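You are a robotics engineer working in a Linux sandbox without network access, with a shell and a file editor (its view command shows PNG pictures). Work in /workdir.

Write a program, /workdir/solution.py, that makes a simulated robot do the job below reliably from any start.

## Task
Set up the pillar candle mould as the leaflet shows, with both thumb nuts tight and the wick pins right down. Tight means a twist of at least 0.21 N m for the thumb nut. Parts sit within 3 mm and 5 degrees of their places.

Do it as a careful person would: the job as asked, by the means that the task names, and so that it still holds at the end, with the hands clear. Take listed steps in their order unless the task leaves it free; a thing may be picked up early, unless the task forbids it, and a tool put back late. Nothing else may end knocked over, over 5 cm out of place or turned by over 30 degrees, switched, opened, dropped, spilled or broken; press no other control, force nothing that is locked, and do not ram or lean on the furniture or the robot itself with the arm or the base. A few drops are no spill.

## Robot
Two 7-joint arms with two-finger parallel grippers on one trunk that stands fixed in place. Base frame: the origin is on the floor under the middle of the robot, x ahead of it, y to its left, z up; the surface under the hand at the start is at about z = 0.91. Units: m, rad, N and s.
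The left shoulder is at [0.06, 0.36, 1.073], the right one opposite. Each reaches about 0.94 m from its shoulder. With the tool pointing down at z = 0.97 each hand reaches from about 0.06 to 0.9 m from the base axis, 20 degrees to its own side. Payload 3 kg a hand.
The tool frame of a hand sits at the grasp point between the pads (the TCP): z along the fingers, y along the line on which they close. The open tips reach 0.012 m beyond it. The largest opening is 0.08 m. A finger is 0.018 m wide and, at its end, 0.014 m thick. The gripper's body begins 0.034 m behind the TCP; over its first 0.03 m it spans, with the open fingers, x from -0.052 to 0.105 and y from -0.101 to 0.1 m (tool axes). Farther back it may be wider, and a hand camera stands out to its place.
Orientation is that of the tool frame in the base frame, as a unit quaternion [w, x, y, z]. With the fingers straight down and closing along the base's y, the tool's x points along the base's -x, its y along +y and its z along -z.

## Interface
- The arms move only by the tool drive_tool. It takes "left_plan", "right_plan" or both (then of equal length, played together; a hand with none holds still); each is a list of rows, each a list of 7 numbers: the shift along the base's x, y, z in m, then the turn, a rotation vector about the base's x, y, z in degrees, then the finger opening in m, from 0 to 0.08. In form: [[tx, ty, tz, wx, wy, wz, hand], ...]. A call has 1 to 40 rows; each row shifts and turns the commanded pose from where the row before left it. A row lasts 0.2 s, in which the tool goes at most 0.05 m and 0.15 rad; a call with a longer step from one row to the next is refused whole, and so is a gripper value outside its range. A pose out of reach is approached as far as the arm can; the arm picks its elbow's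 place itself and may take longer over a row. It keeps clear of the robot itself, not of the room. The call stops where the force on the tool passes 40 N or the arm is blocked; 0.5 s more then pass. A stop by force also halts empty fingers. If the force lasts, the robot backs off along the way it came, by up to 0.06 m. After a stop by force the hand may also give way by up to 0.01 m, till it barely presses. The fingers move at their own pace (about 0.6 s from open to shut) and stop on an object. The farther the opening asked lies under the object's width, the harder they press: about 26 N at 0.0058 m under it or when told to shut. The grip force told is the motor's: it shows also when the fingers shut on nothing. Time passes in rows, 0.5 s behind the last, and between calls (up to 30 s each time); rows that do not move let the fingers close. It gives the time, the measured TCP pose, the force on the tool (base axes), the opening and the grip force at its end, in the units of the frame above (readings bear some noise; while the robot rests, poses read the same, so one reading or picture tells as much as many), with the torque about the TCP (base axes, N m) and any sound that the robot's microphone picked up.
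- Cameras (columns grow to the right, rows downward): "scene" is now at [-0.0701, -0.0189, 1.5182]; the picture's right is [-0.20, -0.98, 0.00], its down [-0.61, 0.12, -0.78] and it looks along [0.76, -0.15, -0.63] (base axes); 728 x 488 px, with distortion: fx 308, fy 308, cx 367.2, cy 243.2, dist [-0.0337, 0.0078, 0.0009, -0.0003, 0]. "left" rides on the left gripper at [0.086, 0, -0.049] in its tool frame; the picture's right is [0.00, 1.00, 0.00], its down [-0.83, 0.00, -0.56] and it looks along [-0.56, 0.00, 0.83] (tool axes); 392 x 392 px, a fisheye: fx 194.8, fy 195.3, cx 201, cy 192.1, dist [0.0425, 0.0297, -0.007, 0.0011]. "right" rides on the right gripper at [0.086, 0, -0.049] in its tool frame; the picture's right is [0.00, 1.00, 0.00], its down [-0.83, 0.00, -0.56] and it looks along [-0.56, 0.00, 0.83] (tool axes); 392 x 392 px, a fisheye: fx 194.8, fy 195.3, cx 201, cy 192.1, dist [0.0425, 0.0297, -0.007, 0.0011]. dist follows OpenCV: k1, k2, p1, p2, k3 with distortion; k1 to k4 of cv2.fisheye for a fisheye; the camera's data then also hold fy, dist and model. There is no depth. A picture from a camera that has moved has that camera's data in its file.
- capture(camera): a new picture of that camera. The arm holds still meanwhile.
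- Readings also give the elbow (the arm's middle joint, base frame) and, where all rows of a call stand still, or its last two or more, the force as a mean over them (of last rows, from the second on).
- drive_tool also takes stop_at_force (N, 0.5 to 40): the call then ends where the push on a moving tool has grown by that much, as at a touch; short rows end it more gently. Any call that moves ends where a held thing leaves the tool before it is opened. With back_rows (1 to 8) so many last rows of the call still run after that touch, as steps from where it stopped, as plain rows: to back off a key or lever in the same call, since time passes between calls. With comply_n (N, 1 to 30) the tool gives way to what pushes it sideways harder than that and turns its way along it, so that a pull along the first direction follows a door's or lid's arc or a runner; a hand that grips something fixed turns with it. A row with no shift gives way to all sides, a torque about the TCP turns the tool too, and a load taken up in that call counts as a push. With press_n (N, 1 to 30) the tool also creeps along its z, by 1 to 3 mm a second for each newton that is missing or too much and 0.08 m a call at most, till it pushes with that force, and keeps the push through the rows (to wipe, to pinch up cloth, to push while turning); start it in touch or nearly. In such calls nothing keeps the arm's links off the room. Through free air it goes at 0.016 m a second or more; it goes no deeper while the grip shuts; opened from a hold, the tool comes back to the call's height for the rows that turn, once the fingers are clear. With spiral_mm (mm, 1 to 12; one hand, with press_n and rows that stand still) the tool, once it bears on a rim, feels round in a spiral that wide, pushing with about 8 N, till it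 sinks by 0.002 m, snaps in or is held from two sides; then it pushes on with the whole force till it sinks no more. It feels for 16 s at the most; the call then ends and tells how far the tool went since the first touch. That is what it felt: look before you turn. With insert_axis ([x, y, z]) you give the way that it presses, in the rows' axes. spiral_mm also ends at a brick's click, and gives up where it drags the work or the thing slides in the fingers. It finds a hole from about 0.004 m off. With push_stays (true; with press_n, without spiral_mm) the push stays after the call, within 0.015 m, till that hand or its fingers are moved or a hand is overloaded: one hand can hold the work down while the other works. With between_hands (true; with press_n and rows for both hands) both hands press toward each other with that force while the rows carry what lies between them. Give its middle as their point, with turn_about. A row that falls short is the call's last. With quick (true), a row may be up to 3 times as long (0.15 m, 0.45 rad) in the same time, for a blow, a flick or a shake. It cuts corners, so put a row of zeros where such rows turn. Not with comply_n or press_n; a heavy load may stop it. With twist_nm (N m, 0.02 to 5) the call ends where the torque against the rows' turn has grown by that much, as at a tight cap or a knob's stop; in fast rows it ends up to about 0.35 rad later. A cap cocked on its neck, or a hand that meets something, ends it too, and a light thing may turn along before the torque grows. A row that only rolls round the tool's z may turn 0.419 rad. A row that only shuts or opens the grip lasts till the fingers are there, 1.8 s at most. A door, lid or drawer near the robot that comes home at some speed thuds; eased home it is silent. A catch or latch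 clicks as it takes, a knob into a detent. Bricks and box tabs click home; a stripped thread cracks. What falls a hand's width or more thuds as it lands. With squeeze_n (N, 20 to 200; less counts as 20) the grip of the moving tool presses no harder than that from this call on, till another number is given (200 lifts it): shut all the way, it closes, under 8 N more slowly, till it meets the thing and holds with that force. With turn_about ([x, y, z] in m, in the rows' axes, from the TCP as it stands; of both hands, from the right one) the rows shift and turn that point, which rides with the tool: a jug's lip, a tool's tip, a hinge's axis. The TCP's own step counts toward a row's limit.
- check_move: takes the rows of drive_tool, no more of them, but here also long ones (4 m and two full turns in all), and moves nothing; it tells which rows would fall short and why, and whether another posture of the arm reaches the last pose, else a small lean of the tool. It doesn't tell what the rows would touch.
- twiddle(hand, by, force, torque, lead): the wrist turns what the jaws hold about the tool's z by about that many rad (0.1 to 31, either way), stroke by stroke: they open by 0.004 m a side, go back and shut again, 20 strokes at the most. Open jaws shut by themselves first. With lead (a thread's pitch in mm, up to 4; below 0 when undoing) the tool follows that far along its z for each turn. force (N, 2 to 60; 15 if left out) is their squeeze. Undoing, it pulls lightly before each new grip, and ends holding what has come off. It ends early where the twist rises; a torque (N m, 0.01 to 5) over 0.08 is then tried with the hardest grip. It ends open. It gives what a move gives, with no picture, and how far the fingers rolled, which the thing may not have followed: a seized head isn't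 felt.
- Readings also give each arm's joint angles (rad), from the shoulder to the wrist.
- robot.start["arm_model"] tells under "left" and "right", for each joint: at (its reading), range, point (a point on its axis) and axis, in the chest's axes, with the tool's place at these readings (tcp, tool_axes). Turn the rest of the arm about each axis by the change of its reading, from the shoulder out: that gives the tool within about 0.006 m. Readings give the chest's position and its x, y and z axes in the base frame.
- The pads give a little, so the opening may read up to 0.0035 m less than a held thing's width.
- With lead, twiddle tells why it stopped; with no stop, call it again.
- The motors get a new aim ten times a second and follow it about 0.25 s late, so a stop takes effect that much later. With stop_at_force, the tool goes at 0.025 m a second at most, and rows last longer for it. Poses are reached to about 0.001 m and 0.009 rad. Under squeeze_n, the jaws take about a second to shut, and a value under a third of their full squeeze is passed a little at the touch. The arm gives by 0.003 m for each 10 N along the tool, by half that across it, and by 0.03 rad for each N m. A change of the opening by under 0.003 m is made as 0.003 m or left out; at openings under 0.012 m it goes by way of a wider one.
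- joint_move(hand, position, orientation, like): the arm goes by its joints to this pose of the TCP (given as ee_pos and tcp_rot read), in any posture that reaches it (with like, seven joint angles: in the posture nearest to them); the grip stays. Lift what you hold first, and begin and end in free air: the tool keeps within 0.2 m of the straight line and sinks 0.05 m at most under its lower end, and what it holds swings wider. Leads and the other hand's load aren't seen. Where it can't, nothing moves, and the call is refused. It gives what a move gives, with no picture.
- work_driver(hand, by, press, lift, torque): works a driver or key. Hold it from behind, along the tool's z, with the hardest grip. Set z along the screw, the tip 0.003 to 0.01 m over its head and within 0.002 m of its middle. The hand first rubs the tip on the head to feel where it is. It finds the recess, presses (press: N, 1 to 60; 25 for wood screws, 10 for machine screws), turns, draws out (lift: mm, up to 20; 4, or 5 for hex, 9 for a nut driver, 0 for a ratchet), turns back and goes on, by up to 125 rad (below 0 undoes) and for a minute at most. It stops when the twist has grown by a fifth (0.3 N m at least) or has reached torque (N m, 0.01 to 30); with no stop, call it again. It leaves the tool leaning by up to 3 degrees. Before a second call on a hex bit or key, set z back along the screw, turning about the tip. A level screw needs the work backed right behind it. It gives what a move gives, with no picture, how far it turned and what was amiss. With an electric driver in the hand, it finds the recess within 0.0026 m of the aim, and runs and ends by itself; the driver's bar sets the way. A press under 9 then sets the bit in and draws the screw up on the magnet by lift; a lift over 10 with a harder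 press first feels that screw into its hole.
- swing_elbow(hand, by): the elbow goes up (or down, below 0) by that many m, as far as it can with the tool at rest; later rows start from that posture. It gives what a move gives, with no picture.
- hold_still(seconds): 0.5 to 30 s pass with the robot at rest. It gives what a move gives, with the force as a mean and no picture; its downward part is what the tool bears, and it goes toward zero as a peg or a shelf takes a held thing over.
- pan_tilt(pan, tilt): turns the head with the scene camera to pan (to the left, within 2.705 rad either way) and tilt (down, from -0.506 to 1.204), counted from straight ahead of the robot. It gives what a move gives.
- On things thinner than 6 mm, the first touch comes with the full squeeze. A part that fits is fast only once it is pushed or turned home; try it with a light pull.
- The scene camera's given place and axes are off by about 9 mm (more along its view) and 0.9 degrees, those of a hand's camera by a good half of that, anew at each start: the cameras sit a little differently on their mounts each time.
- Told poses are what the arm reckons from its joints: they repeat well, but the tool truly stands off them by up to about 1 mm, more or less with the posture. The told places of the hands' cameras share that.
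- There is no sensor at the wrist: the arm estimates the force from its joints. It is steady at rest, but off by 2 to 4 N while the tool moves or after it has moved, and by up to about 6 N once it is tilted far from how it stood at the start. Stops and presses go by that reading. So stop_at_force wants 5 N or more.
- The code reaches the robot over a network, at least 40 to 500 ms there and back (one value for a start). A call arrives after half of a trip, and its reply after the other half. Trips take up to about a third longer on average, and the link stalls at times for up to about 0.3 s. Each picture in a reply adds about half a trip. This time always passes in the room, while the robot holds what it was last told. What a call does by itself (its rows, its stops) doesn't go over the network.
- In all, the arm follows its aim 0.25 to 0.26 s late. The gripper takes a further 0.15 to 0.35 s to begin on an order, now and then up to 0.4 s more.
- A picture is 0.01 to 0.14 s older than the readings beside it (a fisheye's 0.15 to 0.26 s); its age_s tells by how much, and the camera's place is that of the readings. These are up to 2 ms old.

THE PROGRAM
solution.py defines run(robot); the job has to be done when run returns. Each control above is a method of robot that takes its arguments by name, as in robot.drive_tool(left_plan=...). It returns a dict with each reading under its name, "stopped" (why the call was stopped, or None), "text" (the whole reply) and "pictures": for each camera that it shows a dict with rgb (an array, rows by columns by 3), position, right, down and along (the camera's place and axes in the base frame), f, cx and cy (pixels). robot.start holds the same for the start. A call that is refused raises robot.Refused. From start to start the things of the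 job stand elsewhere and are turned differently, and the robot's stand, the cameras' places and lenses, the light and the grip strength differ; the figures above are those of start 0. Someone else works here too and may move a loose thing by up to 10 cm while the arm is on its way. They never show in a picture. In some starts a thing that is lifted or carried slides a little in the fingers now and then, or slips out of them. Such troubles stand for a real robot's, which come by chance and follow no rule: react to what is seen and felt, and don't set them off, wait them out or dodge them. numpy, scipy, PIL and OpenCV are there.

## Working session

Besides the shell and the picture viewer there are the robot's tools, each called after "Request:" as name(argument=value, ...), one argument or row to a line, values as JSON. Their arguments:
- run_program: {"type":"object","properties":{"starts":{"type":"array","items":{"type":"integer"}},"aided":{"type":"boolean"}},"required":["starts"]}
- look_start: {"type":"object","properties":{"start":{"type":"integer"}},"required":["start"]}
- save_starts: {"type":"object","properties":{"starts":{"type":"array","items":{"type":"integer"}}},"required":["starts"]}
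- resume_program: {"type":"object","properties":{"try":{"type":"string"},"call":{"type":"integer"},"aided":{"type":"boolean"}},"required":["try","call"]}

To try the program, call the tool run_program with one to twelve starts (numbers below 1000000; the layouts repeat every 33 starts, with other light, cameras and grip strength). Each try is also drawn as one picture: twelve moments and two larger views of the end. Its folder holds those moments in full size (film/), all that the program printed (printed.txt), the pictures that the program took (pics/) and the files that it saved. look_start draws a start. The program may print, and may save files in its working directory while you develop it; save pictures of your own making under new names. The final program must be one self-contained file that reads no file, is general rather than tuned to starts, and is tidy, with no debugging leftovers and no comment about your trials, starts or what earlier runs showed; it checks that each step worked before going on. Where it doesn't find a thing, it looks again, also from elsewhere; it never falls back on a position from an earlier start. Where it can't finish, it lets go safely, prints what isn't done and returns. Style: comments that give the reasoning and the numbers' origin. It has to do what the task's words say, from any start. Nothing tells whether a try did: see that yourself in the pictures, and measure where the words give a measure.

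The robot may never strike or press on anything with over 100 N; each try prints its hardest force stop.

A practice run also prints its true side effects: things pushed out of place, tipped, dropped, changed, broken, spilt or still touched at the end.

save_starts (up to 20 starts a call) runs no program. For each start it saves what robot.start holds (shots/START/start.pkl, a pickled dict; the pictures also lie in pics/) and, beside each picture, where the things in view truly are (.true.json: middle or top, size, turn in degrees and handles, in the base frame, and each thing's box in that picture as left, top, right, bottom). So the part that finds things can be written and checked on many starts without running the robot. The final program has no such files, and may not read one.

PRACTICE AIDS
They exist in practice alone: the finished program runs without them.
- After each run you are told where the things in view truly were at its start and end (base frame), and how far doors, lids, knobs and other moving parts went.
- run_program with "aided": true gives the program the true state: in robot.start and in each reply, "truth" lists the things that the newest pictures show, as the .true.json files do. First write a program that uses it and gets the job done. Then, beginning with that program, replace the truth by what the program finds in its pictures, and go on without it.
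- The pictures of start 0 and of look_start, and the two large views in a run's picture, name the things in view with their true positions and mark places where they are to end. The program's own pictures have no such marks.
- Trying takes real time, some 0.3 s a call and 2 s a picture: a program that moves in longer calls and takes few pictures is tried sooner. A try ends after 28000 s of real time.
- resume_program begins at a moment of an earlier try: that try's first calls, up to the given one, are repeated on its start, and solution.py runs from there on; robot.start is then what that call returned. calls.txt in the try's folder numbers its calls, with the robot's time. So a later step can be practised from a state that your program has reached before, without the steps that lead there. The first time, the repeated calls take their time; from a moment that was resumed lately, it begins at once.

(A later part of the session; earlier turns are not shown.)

```bash
cd /workdir && cat src/10_shapes.py
```

```text
"""Set up the pillar candle mould: cones, tubes, clamp bar, thumb nuts, wick pins.

Every part is found in the pictures of the hand cameras: first roughly by its colour, then
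closely by fitting its outline.  The right hand assembles; the left one only brings near what
the right one cannot reach.  Lengths are in metres and angles in degrees.
"""
from itertools import islice, product
from typing import NamedTuple

import cv2
import numpy as np
from scipy.spatial.transform import Rotation

# ---------------------------------------------------------------------------------------------
# The parts.  Sizes are those of the mould kit, measured on it; heights count from a part's foot.
# ---------------------------------------------------------------------------------------------
TABLE = 0.910                      # the worktop's height, from the robot's description
SIZES = ("narrow", "medium", "wide")
CONE_COLOUR = dict(zip(SIZES, ("red", "yellow", "blue")))       # as the leaflet pairs them
CONE_RADIUS = dict(zip(SIZES, (0.0220, 0.0255, 0.0290)))
TUBE_RADIUS = dict(zip(SIZES, (0.0210, 0.0245, 0.0280)))
POCKET_RADIUS = dict(zip(SIZES, (0.0231, 0.0267, 0.0303)))      # at the rim of the chamfer
POCKET_AT = dict(zip(SIZES, (-0.064, 0.0, 0.064)))              # along the plate, from its middle
STUD_AT = (-0.106, 0.106)
PLATE_HEIGHT, STUD_HEIGHT = 0.018, 0.136
FLANGE_HEIGHT, CONE_HEIGHT, TUBE_HEIGHT = 0.014, 0.024, 0.080
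BAR_HEIGHT, NUT_HEIGHT, NUT_RADIUS = 0.012, 0.015, 0.0147
PIN_SHAFT, PIN_LENGTH, PIN_HEAD_RADIUS = 0.101, 0.119, 0.00675  # the length up to the head's chamfer
WICK_HOLE_RADIUS = 0.0039                                       # in the bar, at the rim of the chamfer
PINS_IN_HOLDER = [(x, 0, 0.006) for x in (-0.045, 0, 0.045)]    # their feet, in the holder's frame
LEAFLET_LEAN = 29
# Where each part's foot ends up, above the plate's foot: the parts stack on one another.
CONE_SEAT = PLATE_HEIGHT - 0.006                                # the pockets are 6 mm deep
TUBE_SEAT = CONE_SEAT + FLANGE_HEIGHT
BAR_SEAT = TUBE_SEAT + TUBE_HEIGHT
NUT_SEAT = BAR_SEAT + BAR_HEIGHT
PIN_SEAT = NUT_SEAT - PIN_SHAFT                                 # the head rests on the bar
# The tilts at which a fallen part can come to rest on the worktop; a pin lies on its head and its tip.
FALLEN = {"cone": (90, 180), "nut": (90, 180), "tube": (90,), "pin": (87.2,)}
PITCH = 0.00125                                                 # of the M8 studs
THREAD = 0.007                     # a nut slides down its stud to this far over the bar; then the thread bites

X, Y, Z = np.eye(3)


def turn(axis, degrees):
    return Rotation.from_rotvec(np.radians(degrees) * np.asarray(axis, float)).as_matrix()


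def wrap(degrees):
    return (degrees + 180) % 360 - 180


def heading(vector):
    return np.degrees(np.arctan2(vector[1], vector[0]))


def angle_between(a, b):
    return np.degrees(np.arctan2(np.linalg.norm(np.cross(a, b)), np.dot(a, b)))


def unit(v):
    return v / (np.linalg.norm(v, axis=-1, keepdims=True) + 1e-12)


def ramp(value, zero, one):
    return np.clip((value - zero) / (one - zero), 0, 1)


class Solid:
    """An upright cylinder (no width given) or box in its part's own frame."""

    def __init__(self, half_length, bottom, top, half_width=None, x=0.0):
        self.round = half_width is None
        self.centre = np.array([x, 0, (bottom + top) / 2])
        self.half = np.array([half_length, half_width or half_length, (top - bottom) / 2])

    def entry(self, eye, points, grow):
        """For rays from eye through points: how far along each enters (1 = at its point), or inf."""
        o, d, half = eye - self.centre, points - eye + 1e-12, self.half + grow
        a, b = (-half - o) / d, (half - o) / d
        near, far = np.minimum(a, b).max(1), np.maximum(a, b).min(1)
        if self.round:
            dd, od = (d[:, :2] ** 2).sum(1), d[:, :2] @ o[:2]
            room = od ** 2 - dd * (o[:2] @ o[:2] - half[0] ** 2)
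            root = np.sqrt(np.maximum(room, 0))
            near = np.maximum(near, (-od - root) / dd)
            far = np.where(room > 0, np.minimum(far, (-od + root) / dd), -np.inf)
        return np.where((near < far) & (far > 0), near, np.inf)

    def edges(self, eye, spacing):
        """Points and tangents on all the curves that may bound the solid as seen from eye."""
        c, h = self.centre, self.half
        if not self.round:
            return [segment(c + h * (s * u + t * v - w), c + h * (s * u + t * v + w), spacing)
                    for u, v, w in ((X, Y, Z), (Y, Z, X), (Z, X, Y)) for s in (-1, 1) for t in (-1, 1)]
        curves = [circle(c + s * h[2] * Z, h[0], spacing) for s in (-1, 1)]
        away = np.linalg.norm((eye - c)[:2])
        if away > h[0]:
            for side in (-1, 1):
                rim = c + turn(Z, heading(eye - c) + side * np.degrees(np.arccos(h[0] / away))) @ X * h[0]
                curves.append(segment(rim - h[2] * Z, rim + h[2] * Z, spacing))
        return curves


def segment(a, b, spacing):
    count = int(np.clip(np.linalg.norm(b - a) / spacing, 1, 50))
    return a + (b - a) * (np.arange(count)[:, None] + 0.5) / count, np.tile(unit(b - a), (count, 1))


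def circle(centre, radius, spacing):
    count = int(np.clip(2 * np.pi * radius / spacing, 12, 60))
    t = np.arange(count) * 2 * np.pi / count
    out = np.stack([np.cos(t), np.sin(t), 0 * t], 1)
    return centre + radius * out, np.cross(Z, out)


def solids_of(kind, size):
    if kind == "cone":
        r = CONE_RADIUS[size]
        return [Solid(r, 0.0008, FLANGE_HEIGHT), Solid(r - 0.0042, FLANGE_HEIGHT - 0.001, 0.021),
                Solid(r - 0.0055, 0.020, CONE_HEIGHT)]
    if kind == "tube":
        return [Solid(TUBE_RADIUS[size], 0, TUBE_HEIGHT)]
    return {"plate": [Solid(0.125, 0, PLATE_HEIGHT, 0.042)] + [Solid(0.004, 0, STUD_HEIGHT, x=x) for x in STUD_AT],
            "bar": [Solid(0.120, 0, BAR_HEIGHT, 0.010)],
            "nut": [Solid(NUT_RADIUS, 0.004, NUT_HEIGHT), Solid(0.008, 0, 0.005)],
            "pin": [Solid(PIN_HEAD_RADIUS, PIN_SHAFT, PIN_LENGTH), Solid(0.00185, 0, PIN_SHAFT + 0.001)],
            "holder": [Solid(0.070, 0, 0.045, 0.025)],
            "leaflet": [Solid(0.003, 0, 0.305, 0.22)]}[kind]      # an A3 sheet, with 1 cm to spare each side


class Thing:
    """A part: p is the middle of its foot, R its axes (x along it, z up when it stands)."""

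    def __init__(self, kind, size=None, p=(0, 0, TABLE), R=np.eye(3)):
        self.kind, self.size = kind, size
        self.colour = CONE_COLOUR[size] if kind == "cone" else kind
        self.name = f"{size} {kind}" if size else kind
        self.p, self.R = np.array(p, float), np.array(R)
        self.solids = solids_of(kind, size)
        self.sighted = 0           # how many points of its outline the last fit had in sight ...
        self.support = 0.0         # ... and what share of them it found in the pictures
        self.seat = None           # where its foot belongs, in the plate's frame
        self.failed = []           # poses in which the hand did not get hold of it, or did not get it to its seat
        self.rims = {}             # the open holes in its top: place along it, and radius
        if kind in ("plate", "bar"):
            self.rims = {POCKET_AT[s]: POCKET_RADIUS[s] if kind == "plate" else WICK_HOLE_RADIUS for s in SIZES}

    def moved(self, p, R=None):
        copy = Thing(self.kind, self.size, p, self.R if R is None else R)
        copy.rims, copy.failed = self.rims, self.failed
        return copy

    def become(self, copy):
        self.p, self.R, self.support, self.sighted = copy.p, copy.R, copy.support, copy.sighted

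    def carried(self, before, after):
        """A copy that has gone along with another thing from before to after."""
        return self.moved(after.world(before.local(self.p)), after.R @ before.R.T @ self.R)

    def centred(self, middle, R=None):
        R = self.R if R is None else R
        return self.moved(middle - R @ self.solids[0].centre, R)

    def resting(self, R):
        """A copy with these axes that touches the worktop, with its middle over this one's."""
        copy = self.centred(self.middle, R)
        return copy.moved(copy.p + (TABLE - (copy.p[2] if copy.tilt < 1 else copy.heights()[0])) * Z)

    def world(self, local):
        return self.p + np.asarray(local) @ self.R.T

    def local(self, world):
        return (world - self.p) @ self.R

    @property
    def middle(self):
        """The middle of the main solid, which is the one that the fingers take."""
        return self.world(self.solids[0].centre)

    @property
    def tilt(self):
        return angle_between(self.R[:, 2], Z)

    @property
    def has_heading(self):
        return not self.solids[0].round or 5 < self.tilt < 175

    @property
    def width(self):
        """What the fingers close on."""
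        return 2 * self.solids[0].half[1]

    def heights(self):
        balls = self.cloud()
        return (balls[:, 2] - balls[:, 3]).min(), (balls[:, 2] + balls[:, 3]).max()

    def entry(self, eye, points, grow=-0.00015):
        eye, points = self.local(eye), self.local(points)
        return np.min([solid.entry(eye, points, grow) for solid in self.solids], 0)

    def outline(self, eye, spacing):
        """The edges that show from eye: points, tangents, outward normals of their sight planes,
        and which of them are plain steps of brightness rather than the border of a colour."""
        eye, found = self.local(eye), []
        for solid in self.solids[:1 if self.kind == "pin" else None]:             # a pin's shaft mirrors the room
            if solid is not self.solids[0] and solid.half[0] < 0.6 * spacing:     # too thin to show two edges
                continue
            points, tangents = (np.vstack(part) for part in zip(*solid.edges(eye, spacing)))
            keep = np.all([np.isinf(other.entry(eye, points, -0.00015)) for other in self.solids], 0)
            if self.kind == "plate":               # its foot blends into its shadow; the studs' tips are rounded
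                keep &= (points[:, 2] > PLATE_HEIGHT - 1e-6) & (points[:, 2] < STUD_HEIGHT - 0.003)
            found.append((points[keep], tangents[keep], points[keep] - solid.centre, np.full(keep.sum(), self.kind == "plate")))
        for x, radius in self.rims.items():
            centre = np.array([x, 0, 2 * self.solids[0].half[2]])
            points, tangents = circle(centre, radius, spacing)
            if self.kind == "plate" or radius > 2 * spacing:
                found.append((points, tangents, points - centre, np.ones(len(points), bool)))
        points, tangents, outward, plain = (np.concatenate(part) for part in zip(*found))
        normals = unit(np.cross(tangents, points - eye))
        normals *= np.sign((normals * outward).sum(1))[:, None]
        return self.world(points), tangents @ self.R.T, normals @ self.R.T, plain

    def cloud(self):
        """Balls (x, y, z, radius) that cover the part's skin, for clearance tests."""
        balls = []
        for solid in self.solids:
            c, h = solid.centre, solid.half
            if solid.round and h[0] < 0.005:
                points, radius = np.linspace(c - h[2] * Z, c + (h[2] - 0.002) * Z, int(h[2] / 0.003) + 2), h[0]
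            elif solid.round:
                levels = np.linspace(-h[2], h[2], int(h[2] / 0.008) + 2)
                points, radius = np.vstack([circle(c + z * Z, h[0], 0.009)[0] for z in levels]), 0.0
            else:
                ticks = [np.linspace(-k, k, int(k / 0.006) + 2) for k in h]
                grid = np.stack(np.meshgrid(*ticks), -1).reshape(-1, 3)
                points, radius = c + grid[(abs(grid) > h - 1e-9).any(1)], 0.0
            balls.append(np.column_stack([self.world(points), np.full(len(points), radius)]))
        return np.vstack(balls)


# ---------------------------------------------------------------------------------------------
# The hand, in its tool frame (from the robot's description; boxes as x0, x1, y0, y1, z0, z1).
# ---------------------------------------------------------------------------------------------
HAND_BODY = [(-0.024, 0.024, -0.102, 0.102, -0.060, -0.034),    # the body, slimmer at its foot
             (-0.032, 0.032, -0.104, 0.104, -0.125, -0.060),    # with the plug on top
             (-0.040, 0.040, -0.092, 0.000, -0.155, -0.105),    # the grip on the wrist
             (-0.053, 0.000, -0.018, 0.018, -0.080, -0.034),    # the block on its back
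             (0.066, 0.106, -0.020, 0.020, -0.075, -0.034),     # the camera ...
             (0.020, 0.080, -0.008, 0.008, -0.100, -0.050),     # ... and its stalk
             (-0.044, 0.044, -0.044, 0.044, -0.280, -0.105)]    # the wrist


def finger_boxes(opening):
    """A finger is 18 mm wide and 15 mm thick at its end, and spreads out towards the body."""
    gap = opening / 2
    return [(-wide, wide, *sorted((side * gap, side * (gap + thick))), back, front)
            for side in (-1, 1) for wide, thick, back, front in ((0.009, 0.015, -0.008, 0.012), (0.011, 0.027, -0.034, -0.008))]
```

```bash
cd /workdir && cat src/20_vision.py
```

```text
# ---------------------------------------------------------------------------------------------
# Seeing
# ---------------------------------------------------------------------------------------------
CAMERA_PLACE = np.array([0.086, 0, -0.049])                    # in the tool frame, as described
CAMERA_AXES = np.array([[0, 1, 0], [-0.8272, 0, -0.5619], [-0.5619, 0, 0.8272]]).T
WORKTOP = (0.40, 1.06, -0.72, 0.30)                            # x and y range that the arms can work in
CELL = 0.002                                                   # of the maps on which parts are sought

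# The parts' colours against the worktop's, as the hand cameras show them.
PAINT = {"red": (0.64, 0.26, 0.24), "yellow": (0.72, 0.60, 0.24), "blue": (0.25, 0.36, 0.61),
         "nut": (0.73, 0.59, 0.28), "bar": (0.49, 0.78, 0.59), "holder": (0.76, 0.62, 0.48)}
# Edges are sought in the mix of red, green and blue in which a part's own colour cancels, so that
# its shading makes none.  The clear tubes only tint what is behind them.  The pins' heads are
# dark, which against the green bar shows in the green alone.
EDGE_MIX = {name: 1.2 * unit(np.multiply(rgb, sum(rgb) / np.dot(rgb, rgb)) - 1) for name, rgb in PAINT.items()}
EDGE_MIX.update(tube=np.array([-1, 0, 1]), pin=np.array([0, -0.6, 0]))


class View:
    """A hand camera's picture with its pose.  mount (shift, turn) corrects the camera's seat."""

    def __init__(self, picture, tcp, opening, mount):
        self.focal = np.array([picture["f"], picture["fy"]])
        self.centre = np.array([picture["cx"], picture["cy"]])
        self.dist, self.mount = np.array(picture["dist"]), mount
        u, _, vt = np.linalg.svd(np.array([picture["right"], picture["down"], picture["along"]]).T)
        self.told_axes = u @ vt                    # told with one decimal more than the tool's turn
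        self.tcp, self.tool = np.array(tcp), self.told_axes @ CAMERA_AXES.T
        self.clear = self.mask(picture["rgb"].shape[:2], opening)
        rgb = picture["rgb"].astype(np.float32) + 4          # the offset calms the hue of dark pixels
        self.rgb = cv2.GaussianBlur(rgb / self.white(rgb), (0, 0), 0.6)
        self.maps = {}

    @property
    def eye(self):
        return self.tcp + self.tool @ CAMERA_PLACE + self.told_axes @ self.mount[:3]

    @property
    def axes(self):
        return self.told_axes @ Rotation.from_rotvec(self.mount[3:]).as_matrix()

    def project(self, points):
        """OpenCV's fisheye model."""
        q = (np.asarray(points) - self.eye) @ self.axes
        off = np.hypot(q[..., 0], q[..., 1]) + 1e-12
        angle = np.arctan2(off, q[..., 2])
        bent = angle * np.polyval([*self.dist[::-1], 1], np.minimum(angle, 1.5) ** 2)
        return (q[..., :2] * (bent / off)[..., None] * self.focal + self.centre).astype(np.float32)

    def mask(self, shape, opening):
        """1 where the picture shows the room: inside the lens's circle and off the hand itself."""
        clear = np.zeros(shape, np.uint8)
        cv2.circle(clear, tuple(int(c) for c in self.centre), int(1.08 * self.focal[0]), 1, -1)
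        strips = [(-0.024, 0.024, y, y + 0.02, -0.06, -0.034) for y in np.arange(-0.11, 0.1, 0.02)]
        for box in strips + finger_boxes(opening):
            corners = np.stack(np.meshgrid(box[0:2], box[2:4], box[4:6]), -1).reshape(-1, 3)
            hull = cv2.convexHull(self.project(self.tcp + corners @ self.tool.T).round().astype(np.int32))
            cv2.fillConvexPoly(clear, hull, 0)
            if box in strips:
                left, top, width, height = cv2.boundingRect(hull)
                clear[max(top + height // 2, 0):, max(left, 0):max(left + width, 0)] = 0
        return cv2.erode(clear, np.ones((7, 7), np.uint8), borderValue=0).astype(np.float32)

    def white(self, rgb):
        """The worktop's colour, which fills most of what lies below the hand."""
        grid = np.stack(np.meshgrid(np.arange(0.52, 0.84, 0.008), np.arange(-0.54, 0.15, 0.008), TABLE), -1)[:, :, 0]
        pixels = self.project(grid)
        weight = sample(self.clear, pixels) / np.linalg.norm(grid - self.eye, axis=-1) ** 2
        colours, weight = sample(rgb, pixels)[weight > 0], weight[weight > 0]
        if len(colours) < 50:
            return np.percentile(rgb[self.clear > 0], 60, axis=0).astype(np.float32)
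        pale = colours.min(1) > 0.7 * colours.max(1)
        order = np.argsort(colours.sum(1))
        rank = np.cumsum((weight * (pale + 1e-3))[order])
        return np.median(colours[order][(rank > 0.4 * rank[-1]) & (rank < 0.8 * rank[-1]) & (pale[order] | (pale.sum() < 20))], 0)

    def likeness(self, colour):
        """For each pixel, 0 to 1: how well its hue, taken against the worktop's, suits a kind of part."""
        if colour not in self.maps:
            log = np.log(cv2.GaussianBlur(self.rgb, (0, 0), 0.7))
            red, blue, light = log[..., 0] - log[..., 1], log[..., 2] - log[..., 1], log.mean(2)
            warm = ramp(red, -0.02, 0.06) * ramp(red, 0.55, 0.4)
            self.maps = {
                "red": ramp(red, 0.45, 0.7),
                "yellow": warm * ramp(blue, -0.55, -0.85),
                "blue": ramp(blue, 0.33, 0.48),
                "nut": warm * ramp(blue, -0.22, -0.5),
                "holder": ramp(red, 0.1, 0.17) * ramp(red, 0.45, 0.35) * ramp(blue, -0.18, -0.28) * ramp(blue, -0.65, -0.5),
                "bar": ramp(red, -0.2, -0.35) * ramp(blue, -0.03, -0.13),
                "tube": ramp(blue - red, 0.06, 0.3) * ramp(blue, 0.45, 0.3) * ramp(blue, -0.05, 0.03),
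                "pin": ramp(light, -0.6, -0.95) * ramp(abs(red) + abs(blue), 0.45, 0.25)}
        return self.maps[colour]


def sample(image, pixels, how=cv2.INTER_LINEAR):
    """The image's values at an (n, m, 2) array of pixel places; 0 outside."""
    return cv2.remap(image, pixels.astype(np.float32), None, how)


def match_edges(view, things, scene, reach):
    """Seek the things' outlines in a picture, up to reach pixels to either side of where they should be.

    Gives for each outline point in sight: whose it is, the point, the pixels that it moves per
    metre, how many pixels away the edge lies, and whether there is an edge at all.
    """
    eye, parts = view.eye, []
    for index, thing in enumerate(things):
        away = np.linalg.norm(thing.middle - eye)
        if away < 0.55:                            # beyond that a pixel spans 3 mm
            outline = thing.outline(eye, 3 * away / view.focal[0])
            parts.append((np.full(len(outline[0]), index), *outline))
    if not sum(len(part[0]) for part in parts):
        return None
    owner, points, tangents, normals, plain = (np.concatenate(part) for part in zip(*parts))
    pixels = view.project(points)
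    seen = sample(view.clear, pixels[None])[0] > 0.99
    for other in scene:
        foreign = seen & (owner != (things.index(other) if other in things else -1))
        if foreign.any():
            seen[foreign] = other.entry(eye, points[foreign], -0.0005) > 0.999
    if not seen.any():
        return None
    owner, points, tangents, normals, plain, pixels = (a[seen] for a in (owner, points, tangents, normals, plain, pixels))
    along = unit(view.project(points + 0.0005 * tangents) - pixels)
    across = (view.project(points + 0.0005 * normals) - pixels) / 0.0005
    across -= along * (across * along).sum(1, keepdims=True)
    scale = np.linalg.norm(across, axis=1)
    steps = np.arange(-reach - 1.5, reach + 1.6, 0.5)
    line = pixels[:, None] + steps[None, :, None] * unit(across)[:, None]
    profile = sum(sample(view.rgb, line + k * along[:, None], cv2.INTER_CUBIC) for k in (-1, 0, 1)) / 3
    drop, steps = profile[:, :-4] - profile[:, 4:], steps[2:-2]
    strength = np.linalg.norm(drop, axis=2) / 2    # bare metal may be lighter or darker than the worktop
    for index, thing in enumerate(things):
        own = (owner == index) & ~plain
        if own.any() and thing.colour in EDGE_MIX:
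            strength[own] = drop[own] @ EDGE_MIX[thing.colour]
        if own.any() and thing.colour in PAINT:    # the part's colour has to lie inside the edge
            strength[own] *= cv2.blur(sample(view.likeness(thing.colour), line[own, :-4]), (5, 1)) > 0.15
    strength *= sample(view.clear, line[:, 2:-2]) > 0.99
    best = (strength * np.exp(-0.5 * (steps / (1.3 * reach)) ** 2)).argmax(1)
    found = (best > 0) & (best < len(steps) - 1)
    rows, best = np.arange(len(best)), np.clip(best, 1, len(steps) - 2)
    before, peak, after = (strength[rows, best + k] for k in (-1, 0, 1))
    offset = steps[best] + np.clip(0.25 * (before - after) / (before - 2 * peak + after - 1e-9), -0.5, 0.5)
    offset += 0.25 * ~plain                        # the light worktop bleeds a quarter pixel over a part
    found &= peak > np.array([0.025 if thing.kind in ("tube", "plate") else 0.05 for thing in things])[owner]
    return owner, points, normals * scale[:, None], offset, found


SLIDE = np.eye(6)[[0, 1]]                          # motions (shift, turn) of a round part on the worktop
SLIDE_AND_TURN = np.eye(6)[[0, 1, 5]]              # and of a long one
LIFT, ANY_MOTION = np.eye(6)[[2]], np.eye(6)


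def fit(views, groups, scene, reaches=(6, 4, 2.5, 2), mounts=()):
    """Move groups of things, and the cameras' seats, until the outlines lie on the pictures' edges.

    groups holds (things, motions): the things of a group move as one, by the given motions about
    the first one's middle.  Robust least squares, with the search narrowing from round to round.
    """
    things = [thing for members, _ in groups for thing in members]
    group_of = np.array([g for g, (members, _) in enumerate(groups) for _ in members])
    first = np.cumsum([0] + [len(motions) for _, motions in groups] + [6] * len(mounts))
    # A pixel of doubt per edge point weighs against 2 cm or 0.2 rad of doubt about a motion.
    damping = np.concatenate([abs(motions) @ np.repeat([50.0, 5.0], 3) for _, motions in groups]
                             + [np.repeat([100.0, 50.0], 3)] * len(mounts)) ** 2
    for reach in reaches:
        jacobians, offsets, seen, hits = [], [], np.zeros(len(things)), np.zeros(len(things))
        for view in views:
            match = match_edges(view, things, scene, reach)
            if match is None:
                continue
            owner, points, gain, offset, found = match
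            seen += np.bincount(owner, minlength=len(things))
            near = abs(offset) < np.maximum(1.2, 0.0009 * np.linalg.norm(gain, axis=1))    # close up, the chamfers show
            hits += np.bincount(owner[found & near], minlength=len(things))
            jacobian = np.zeros((len(owner), first[-1]))
            for g, (members, motions) in enumerate(groups):
                own = group_of[owner] == g
                lever = np.cross(points[own] - members[0].middle, gain[own])
                jacobian[own, first[g]:first[g + 1]] = np.hstack([gain[own], lever]) @ motions.T
            for m, mount in enumerate(mounts, len(groups)):
                if mount is view.mount:
                    lever = np.cross(points - view.eye, gain)
                    jacobian[:, first[m]:first[m + 1]] = -np.hstack([gain @ view.told_axes, lever @ view.told_axes])
            jacobians.append(jacobian[found])
            offsets.append(offset[found])
        for thing, hit, count in zip(things, hits, seen):
            thing.support, thing.sighted = hit / max(count, 15), count         # a few points prove nothing
        if not jacobians:
            return
        jacobian, offset, step = np.vstack(jacobians), np.concatenate(offsets), np.zeros(first[-1])
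        for width in np.array([1, 0.5, 0.25, 0.25, 0.25]) * reach:
            weighted = jacobian.T / (1 + ((offset - jacobian @ step) / width) ** 2)
            step = np.linalg.solve(weighted @ jacobian + np.diag(damping), weighted @ offset)
        for g, (members, motions) in enumerate(groups):
            motion, pivot = step[first[g]:first[g + 1]] @ motions, members[0].middle
            rotation = Rotation.from_rotvec(motion[3:]).as_matrix()
            for thing in members:
                thing.p, thing.R = pivot + rotation @ (thing.p - pivot) + motion[:3], rotation @ thing.R
        for m, mount in enumerate(mounts, len(groups)):
            mount += step[first[m]:first[m + 1]]


class Map:
    """A grid over the worktop, on which pictures are laid out as seen at some height."""

    def __init__(self, bounds=WORKTOP):
        self.xy = np.stack(np.meshgrid(np.arange(*bounds[:2], CELL), np.arange(*bounds[2:], CELL)), -1)
        self.top = np.ones(self.xy.shape[:2], np.uint8)        # 1 on the worktop

    def find_top(self, views):
        """The worktop is the hull of the largest pale patch; the wall beyond it has the tubes' tint."""
        pale = self.mean(views, [view.rgb.min(2) for view in views], 0) > 0.75
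        pale = cv2.morphologyEx(pale.astype(np.uint8), cv2.MORPH_OPEN, np.ones((9, 9), np.uint8))
        patches = cv2.findContours(pale, cv2.RETR_EXTERNAL, cv2.CHAIN_APPROX_SIMPLE)[0]
        if patches:
            self.top = cv2.fillConvexPoly(0 * pale, cv2.convexHull(max(patches, key=cv2.contourArea)), 1)

    def lay(self, view, image, height):
        """The image on the level at height, and how much each cell counts: near and unhidden ones most."""
        points = np.dstack([self.xy, np.full(self.xy.shape[:2], TABLE + height)])
        pixels = view.project(points)
        weight = sample(view.clear, pixels) * np.minimum(0.3 / np.linalg.norm(points - view.eye, axis=2), 1) ** 3
        return sample(image, pixels), weight.astype(np.float32)

    def mean(self, views, images, height):
        layers = [self.lay(view, image, height) for view, image in zip(views, images)]
        return sum(value * weight for value, weight in layers) / (sum(weight for _, weight in layers) + 0.03)

    def colour(self, views, colour, height):
        """The views' mean likeness.  Only what truly is at that height adds up; drawings do not."""
        return self.top * self.mean(views, [view.likeness(colour) for view in views], height)

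    def grain(self, views, height):
        """The views' mean edge direction, as cosine and sine of twice its angle, so that light-to-dark
        and dark-to-light agree."""
        total, weights = 0, 0.03
        for view in views:
            grey, weight = self.lay(view, np.log(view.rgb.mean(2)), height)
            dx, dy = (cv2.Sobel(cv2.GaussianBlur(grey, (0, 0), 0.7), cv2.CV_32F, k, 1 - k, scale=1 / 8) for k in (1, 0))
            weight = cv2.erode(weight, np.ones((5, 5), np.uint8))
            total = total + np.dstack([dx * dx - dy * dy, 2 * dx * dy]) * (weight / (dx * dx + dy * dy + 0.02 ** 2))[..., None]
            weights = weights + weight
        return cv2.GaussianBlur(total / weights[..., None], (0, 0), 0.8)

    def distance(self, thing):
        """Of each cell from a thing's main solid, level with that solid's middle."""
        points = np.dstack([self.xy, np.full(self.xy.shape[:2], thing.middle[2])])
        solid = thing.solids[0]
        q = abs(thing.local(points) - solid.centre)
        if solid.round:
            q[..., 0], q[..., 1] = np.hypot(q[..., 0], q[..., 1]), 0
        return np.linalg.norm(np.maximum(q - solid.half, 0), axis=2)

    def peak(self, score):
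        index = np.unravel_index(score.argmax(), score.shape)
        return float(score[index]), np.append(self.xy[index], TABLE)


def stencil(thing, margin):
    """Plus over a thing's footprint, minus over a band round it: a blob of just that size scores 1."""
    solid = thing.solids[0]
    span = np.ceil((np.linalg.norm(solid.half) + 2 * margin) / CELL) * CELL
    distance = Map((-span, span + CELL / 2, -span, span + CELL / 2)).distance(
        thing.moved(thing.p - thing.middle * [1, 1, 0]))
    inside, band = distance == 0, (distance > margin) & (distance < 2 * margin)
    return (inside / inside.sum() - band / band.sum()).astype(np.float32)


def plate_stencil(yaw):
    """The directions of the plate's top edges and pocket rims, in the form that Map.grain gives."""
    span = int(0.135 / CELL)
    corners = [np.array([0.125 * a, 0.042 * b, 0]) for a, b in ((-1, -1), (1, -1), (1, 1), (-1, 1))]
    curves = [segment(corners[k - 1], corners[k], CELL) for k in range(4)]
    curves += [circle(POCKET_AT[size] * X, POCKET_RADIUS[size] - 0.001, CELL) for size in SIZES]
    points, tangents = (np.vstack(part) @ turn(Z, yaw).T for part in zip(*curves))
    kernel = np.zeros((2 * span + 1, 2 * span + 1, 2), np.float32)
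    cells, (tx, ty) = np.round(points / CELL).astype(int) + span, tangents.T[:2]
    np.add.at(kernel, (cells[:, 1], cells[:, 0]), np.stack([ty * ty - tx * tx, -2 * tx * ty], 1) / len(points))
    return kernel


def correlate(image, kernel):
    return cv2.filter2D(image, -1, kernel, borderType=cv2.BORDER_CONSTANT)


def seek(views, thing, grid, known, count=1):
    """The count likeliest places on the grid, off the known things, of a thing at its present
    height and tilt: (score, thing)."""
    if thing.kind == "plate":
        grain = grid.grain(views, PLATE_HEIGHT)
        options = [(turn(Z, yaw), sum(correlate(grain[..., k], plate_stencil(yaw)[..., k]) for k in (0, 1)))
                   for yaw in range(0, 360, 3)]
    else:
        levels = (-0.036, -0.01, 0.02) if thing.kind == "tube" and not thing.has_heading else (0,)
        likeness = np.mean([grid.colour(views, thing.colour, thing.middle[2] - TABLE + level) for level in levels], 0)
        turns = [turn(Z, yaw) @ thing.R for yaw in range(0, 180 if thing.has_heading else 1, 12 if thing.solids[0].round else 3)]
        options = [(R, correlate(likeness.astype(np.float32), stencil(thing.moved(thing.p, R), 0.008))) for R in turns]
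    scores, results = np.array([score for _, score in options]), []
    least = thing.solids[0].half[:2].min()
    free = np.all([grid.distance(other) > 0.6 * least for other in known] + [np.ones(scores.shape[1:], bool)], 0)
    for _ in range(count):
        best = (scores * free).reshape(len(options), -1).max(1).argmax()
        score, place = grid.peak(scores[best] * free)
        results.append((score, thing.centred(np.append(place[:2], thing.middle[2]), options[best][0])))
        free &= grid.distance(results[-1][1]) > least
    return results


def line_strength(view, points, aside):
    """How clearly a thin line, lighter or darker than both its sides, runs through each of an (n, m, 3) array of points."""
    left, middle, right = (sample(view.rgb, view.project(points + k * aside)) for k in (-1, 0, 1))
    strength = np.linalg.norm(middle - (left + right) / 2, axis=2) - np.linalg.norm(left - right, axis=2) / 2
    return np.clip(strength, 0, 0.12) * (sample(view.clear, view.project(points)) > 0.99)


def turn_to_shaft(views, pin, span):
    """Turn a lying pin about its head, by up to span either way, to where its shaft shows."""
    turns = np.array([turn(Z, yaw) @ pin.R for yaw in np.arange(-span, span, 0.5)])
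    points = pin.middle - turns[:, None, :, 2] * np.arange(0.014, PIN_SHAFT + 0.008, 0.002)[:, None]
    aside = 0.0045 * unit(np.cross(Z, turns[:, None, :, 2]))
    strengths = sum(line_strength(view, points, aside) for view in views).mean(1)
    found = pin.centred(pin.middle, turns[strengths.argmax()])
    pin.p, pin.R = found.p, found.R


def find_leaflet(views):
    """The leaflet, as the leaning plane on which the pictures' ink agrees best, or None."""
    def ink(view):
        grey, clear = np.log(view.rgb.min(2)), view.clear
        fine, coarse = (cv2.GaussianBlur(grey * clear, (0, 0), k) / (cv2.GaussianBlur(clear, (0, 0), k) + 1e-3) for k in (3, 9))
        return np.clip(fine - coarse, -0.1, 0.1)

    def agreement(x, yaw):
        """For each upright strip of the plane, the mean product of the ink in pairs of pictures."""
        sheet = Thing("leaflet", p=(x, np.mean(WORKTOP[2:]), TABLE), R=turn(Z, yaw) @ turn(Y, LEAFLET_LEAN))
        points = sheet.world(np.stack(np.meshgrid(0, across, np.arange(0.01, 0.29, 0.012)), -1)[:, 0])
        values, weights = [], []
        for view, image in zip(views, inks):
            pixels = view.project(points)
            weights.append(sample(view.clear, pixels) * np.minimum(0.35 / np.linalg.norm(points - view.eye, axis=2), 1) ** 2)
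            values.append(sample(image, pixels) * weights[-1])
        pairs = [np.sum(a, 0) ** 2 - np.sum(np.square(a), 0) for a in (values, weights)]
        strips = np.convolve((pairs[0] / (pairs[1] + 0.3)).mean(1), np.ones(41) / 41, "same")      # the sheet's width
        return strips.max(), x, yaw, sheet.moved(sheet.world(across[strips.argmax()] * Y))

    inks, across = [ink(view) for view in views], np.arange(-0.45, 0.45, 0.01)
    coarse = [agreement(x, yaw) for x in np.arange(0.70, 1.02, 0.012) for yaw in range(-20, 21, 5)]
    _, x0, yaw0, _ = max(coarse, key=lambda result: result[0])
    score, _, _, sheet = max((agreement(x0 + x, yaw0 + yaw) for x in np.linspace(-0.008, 0.008, 5) for yaw in (-3, -1.5, 0, 1.5, 3)),
                             key=lambda result: result[0])
    return sheet if score > 2 * np.median([result[0] for result in coarse]) else None
```

```bash
cd /workdir && cat src/30_motion.py
```

```text
# ---------------------------------------------------------------------------------------------
# Moving.  A pose is x, y, z, yaw, lean, roll; lean raises the camera's side of the hand.
# ---------------------------------------------------------------------------------------------
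SHOULDER = {"left": np.array([0.06, 0.36, 1.073]), "right": np.array([0.06, -0.36, 1.073])}
DOWN = np.diag([-1.0, 1.0, -1.0])                  # the tool's axes with the fingers straight down
UP, YAW = np.eye(6)[2:4]
YAW_RANGE = 152                                    # either way from middle_yaw; the last joint has 164
UPPER_ARM, FOREARM = 0.327, 0.393                  # from joint to joint, by the arm model
WRIST_REACH = UPPER_ARM + FOREARM - 0.008          # the elbow does not straighten fully
LINK_RADIUS = 0.06
OVERHEAD = TABLE + STUD_HEIGHT + 0.025             # over all but the leaflet, even if a tube slides down to its rim


def tool_axes(pose):
    return Rotation.from_euler("ZYX", pose[3:], degrees=True).as_matrix() @ DOWN


def middle_yaw(side, point):
    """The yaw at which the last joint is in the middle of its range: the hands sit at 45 degrees on it."""
    return heading(point[:3] - SHOULDER[side]) + (45 if side == "right" else -45)


def pose_of(side, point, axes):
    angles = Rotation.from_matrix(axes @ DOWN).as_euler("ZYX", degrees=True)
    middle = middle_yaw(side, point)
    return np.array([*point, middle + wrap(angles[0] - middle), *angles[1:]])


def wrist_of(side, pose, axes):
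    """The middle of the wrist's hinge, and its axis: 0.207 behind the TCP and 0.088 aside (arm model)."""
    back = pose[:3] - 0.207 * axes[:, 2]
    hinge = unit(np.cross(Z, back - SHOULDER[side]))
    return back - 0.088 * unit(np.cross(axes[:, 2], hinge)), hinge


def spare_reach(side, pose):
    return WRIST_REACH - np.linalg.norm(wrist_of(side, pose, tool_axes(pose))[0] - SHOULDER[side])


def wrist_allows(side, pose):
    """A strong lean takes from the last joint's range.  Towards the shoulder it folds the hand onto
    the forearm; outwards past the forearm's line, the wrist flips over."""
    axes = tool_axes(pose)
    outward = np.degrees(np.arcsin(axes[:, 2] @ unit((pose[:3] - SHOULDER[side]) * [1, 1, 0])))
    sideways = np.sqrt(max(pose[4] ** 2 - outward ** 2, 0))
    span = wrist_of(side, pose, axes)[0] - SHOULDER[side]
    at_wrist = np.arccos(min((FOREARM ** 2 + span @ span - UPPER_ARM ** 2) / (2 * FOREARM * np.linalg.norm(span)), 1))
    forearm_lean = angle_between(span, -Z) - np.degrees(at_wrist) - 12         # it is cranked by 12 degrees
    return (-42 < outward < forearm_lean - 5 + sideways / 2
            and abs(pose[3] - middle_yaw(side, pose)) <= YAW_RANGE + 6 - max(sideways - 35, 0))


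def hold_of(part, point, axes):
    """A part's place and axes in the frame of a tool at this point and with these axes."""
    return (part.p - point) @ axes, axes.T @ part.R


def drawn_in(side, pose, by):
    return pose + by * np.append(unit((SHOULDER[side] - pose[:3]) * [1, 1, 0]), [0, 0, 0])


def within_reach(side, pose):
    """The pose, drawn in towards the shoulder as far as the arm's length demands."""
    for _ in range(3):
        pose = drawn_in(side, pose, max(-spare_reach(side, pose), 0))
    return pose


def load_box(part, hold):
    skin = part.moved(*hold).cloud()[:, :3]
    return tuple(np.stack([skin.min(0), skin.max(0)], 1).ravel())


def clearance(side, pose, boxes, balls):
    """The least gap between the room (balls, and the worktop) and the hand (boxes) or forearm."""
    axes, boxes = tool_axes(pose), np.array(boxes)
    centres, halves = (boxes[:, 1::2] + boxes[:, ::2]) / 2, (boxes[:, 1::2] - boxes[:, ::2]) / 2
    lows = pose[2] + centres @ axes[2] - halves @ abs(axes[2])
    gaps = [lows[:len(HAND_BODY)].min() - TABLE]
    balls = balls[balls[:, 2] + balls[:, 3] > lows.min()]      # what lies under the fingertips is not in the way
    near = balls[np.linalg.norm(balls[:, :2] - pose[:2], axis=1) < 0.2]
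    if len(near):
        q = abs(((near[:, :3] - pose[:3]) @ axes)[:, None] - centres) - halves
        gaps.append(((np.linalg.norm(np.maximum(q, 0), axis=2) + np.minimum(q.max(2), 0)).min(1) - near[:, 3]).min())
    wrist, hinge = wrist_of(side, pose, axes)
    inward, back = unit(SHOULDER[side] - wrist), pose[:3] - 0.207 * axes[:, 2]
    links = np.array([back, (back + wrist) / 2] + [wrist + a * inward + b * hinge for a in (0, 0.08, 0.16) for b in (-0.06, 0, 0.06)])
    gaps.append(links[:, 2].min() - LINK_RADIUS - TABLE)
    high = balls[balls[:, 2] > links[:, 2].min() - LINK_RADIUS - 0.03]
    if len(high):
        gaps.append(np.linalg.norm(high[:, None, :3] - links, axis=2).min() - LINK_RADIUS)
    return min(gaps)


def steps_between(start, end, stride, degrees=7.5):
    """Poses after start up to end; a row may go 0.05 m and 8.6 degrees."""
    count = int(np.ceil(max(np.linalg.norm((end - start)[:3]) / stride, np.linalg.norm((end - start)[3:]) / degrees, 1)))
    return list(np.linspace(start, end, count + 1)[1:])


class Mishap(Exception):
    """A step did not go as meant: it is time to look where everything is."""

    def __init__(self, what, lost=None):
        super().__init__(what)
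        self.lost = lost           # the part, if any, that may be anywhere now


class GiveUp(Exception):
    """The job cannot go on."""


class Arm:
    def __init__(self, robot, side):
        self.robot, self.side = robot, side
        self.mount = np.zeros(6)                   # the camera's offset from its told seat; found by fit
        self.held, self.hold = None, None          # the part in the fingers; its place and axes in the tool frame
        self.read(robot.start)
        self.aim, self.opening = self.pose, float(np.clip(self.width, 0, 0.08))

    def read(self, reply):
        w, *xyz = reply[f"{self.side}_tcp_rot"]
        self.pose = pose_of(self.side, np.array(reply[f"{self.side}_ee_pos"]), Rotation.from_quat([*xyz, w]).as_matrix())
        self.width, self.twist = reply[f"{self.side}_width"], reply[f"{self.side}_wrist_torque"][2]
        self.twisted = "at its end" in reply["text"]           # a joint, that is
        if self.held:
            self.carry(tool_axes(self.pose))

    def carry(self, axes):
        self.held.p, self.held.R = self.pose[:3] + axes @ self.hold[0], axes @ self.hold[1]

    def boxes(self):
        """The hand with what it holds."""
        if not self.held:
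            return HAND_BODY + finger_boxes(self.opening)
        return HAND_BODY + finger_boxes(self.width) + [load_box(self.held, self.hold)]

    def follow(self, poses, opening=None, degrees=8.4, **options):
        """Drive through poses, a row each where that is allowed.  False where the robot stopped or fell short."""
        self.opening = self.opening if opening is None else float(opening)
        poses = [p for a, b in zip([self.aim] + poses, poses) for p in steps_between(a, b, 0.049, degrees)]
        for first in range(0, len(poses), 40):
            chain = [self.aim] + poses[first:first + 40]
            rows = [[*(b - a)[:3], *Rotation.from_matrix(tool_axes(b) @ tool_axes(a).T).as_rotvec(degrees=True), self.opening]
                    for a, b in zip(chain, chain[1:])]
            reply = self.robot.drive_tool(**{f"{self.side}_plan": np.round(rows, 6).tolist()}, **options)
            self.read(reply)
            short = bool(reply["stopped"]) or "out of reach" in reply["text"]
            self.aim = self.pose if short else chain[-1]       # the robot, too, takes up again from where it stands
            if self.held and (self.width < self.held.width - 0.007 or "left the tool" in reply["text"]):
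                part, self.held = self.held, None
                raise Mishap(f"the {part.name} slipped out of the fingers", part)
            if short:
                return False
        return True

    def go(self, pose, stride=0.04, rest=0, opening=None, **options):
        return self.follow(steps_between(self.aim, pose, stride) + [pose] * rest, opening, **options)

    def fingers(self, opening, **options):
        """The first row lasts until the fingers are there; the others let them settle."""
        self.follow([self.aim] * 3, opening, **options)

    def feel(self, pose, stride, force):
        """Go to pose unless something is in the way.  The force is only an estimate, so a first stop may be false."""
        return any(self.go(pose, stride, rest=2, stop_at_force=force) or np.linalg.norm((self.pose - pose)[:3]) < 0.002 for _ in range(2))

    def spin(self, degrees, rest=0):
        """Turn about the tool's own axis, which a row may do by 24 degrees."""
        self.follow([self.aim + degrees * YAW] * (1 + rest), degrees=23)

    def settle(self, pose):
        """Friction in the joints leaves the tool up to 1 mm and half a degree short: aim past the pose."""
        for _ in range(4):
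            miss = pose - self.pose
            if np.linalg.norm(miss[:3]) < 0.00035 and np.linalg.norm(miss[3:]) < 0.2:
                break
            self.go(self.aim + (0.7 if np.linalg.norm(miss[:3]) < 0.001 else 1.0) * miss, stride=0.01, rest=2)

    def look(self):
        """A picture; the last move has to have ended at rest, as the picture is up to 0.26 s old."""
        view = View(self.robot.capture(camera=self.side)["pictures"][self.side], self.pose[:3], self.width, self.mount)
        if self.held:
            self.carry(view.tool)
        return view

    def untwist(self):
        """Rows cannot bring back an arm with a joint at its end: rise, and go by the joints to the first posture."""
        if self.twisted:
            place, turned, joints = (list(self.robot.start[f"{self.side}_{key}"]) for key in ("ee_pos", "tcp_rot", "joint angles"))
            self.go(within_reach(self.side, self.aim + (place[2] - self.aim[2]) * UP))
            self.read(self.robot.joint_move(hand=self.side, position=place, orientation=turned, like=joints))
            self.aim = self.pose

    def travel(self, pose, balls, opening=None):
        """Up, across and down to pose, by the lowest of a few routes that is clear."""
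        def lowest(at):
            return min(np.array(np.meshgrid(b[0:2], b[2:4], b[4:6])).reshape(3, -1).T.dot(tool_axes(at)[2]).min() for b in boxes)

        def leg(corners, stride):
            return [within_reach(self.side, p) for a, b in zip(corners, corners[1:]) if abs(b - a).max() > 1e-4
                    for p in steps_between(a, b, stride)]

        def margin(corners):
            return min(clearance(self.side, p, boxes, balls) for p in leg(corners, 0.035) + corners[-1:])

        boxes, routes = self.boxes(), []
        base = max(OVERHEAD - min(lowest(self.aim), lowest(pose)), min(self.aim[2], pose[2]))
        for height in base + np.array([0, 0.04, 0.08]):
            start, end = (within_reach(self.side, np.array([*p[:2], max(p[2], height), *p[3:]])) for p in (self.aim, pose))
            # Drawn in towards the shoulder, the hand is off the leaflet and can turn whatever its lean.
            routes += [[start, drawn_in(self.side, start, by), drawn_in(self.side, end, by), end] for by in (0, 0.06, 0.12, 0.2)]
        route = next((r for r in routes if margin(r) > 0.01), None) or max(routes, key=margin)
        up, down = (leg(ends, 0.025) for ends in ([self.aim, np.array([*self.aim[:2], *route[0][2:]])],
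                                                  [np.array([*pose[:2], *route[-1][2:]]), pose]))
        # The arm follows a row late, so a row's rest keeps it from cutting the corners.
        if up and not self.follow(up + up[-1:]):
            self.untwist()
            raise Mishap("the hand was stopped on its way up")
        self.follow(leg(route, 0.04) + route[-1:] * 2 + down + [pose] * 2, opening)
        if np.linalg.norm((self.pose - pose)[:3]) > 0.015:
            self.untwist()
            raise Mishap("the hand did not get where it was sent")
        self.aim = self.pose                       # rows are steps, so their sum drifts off the true pose by some mm
```

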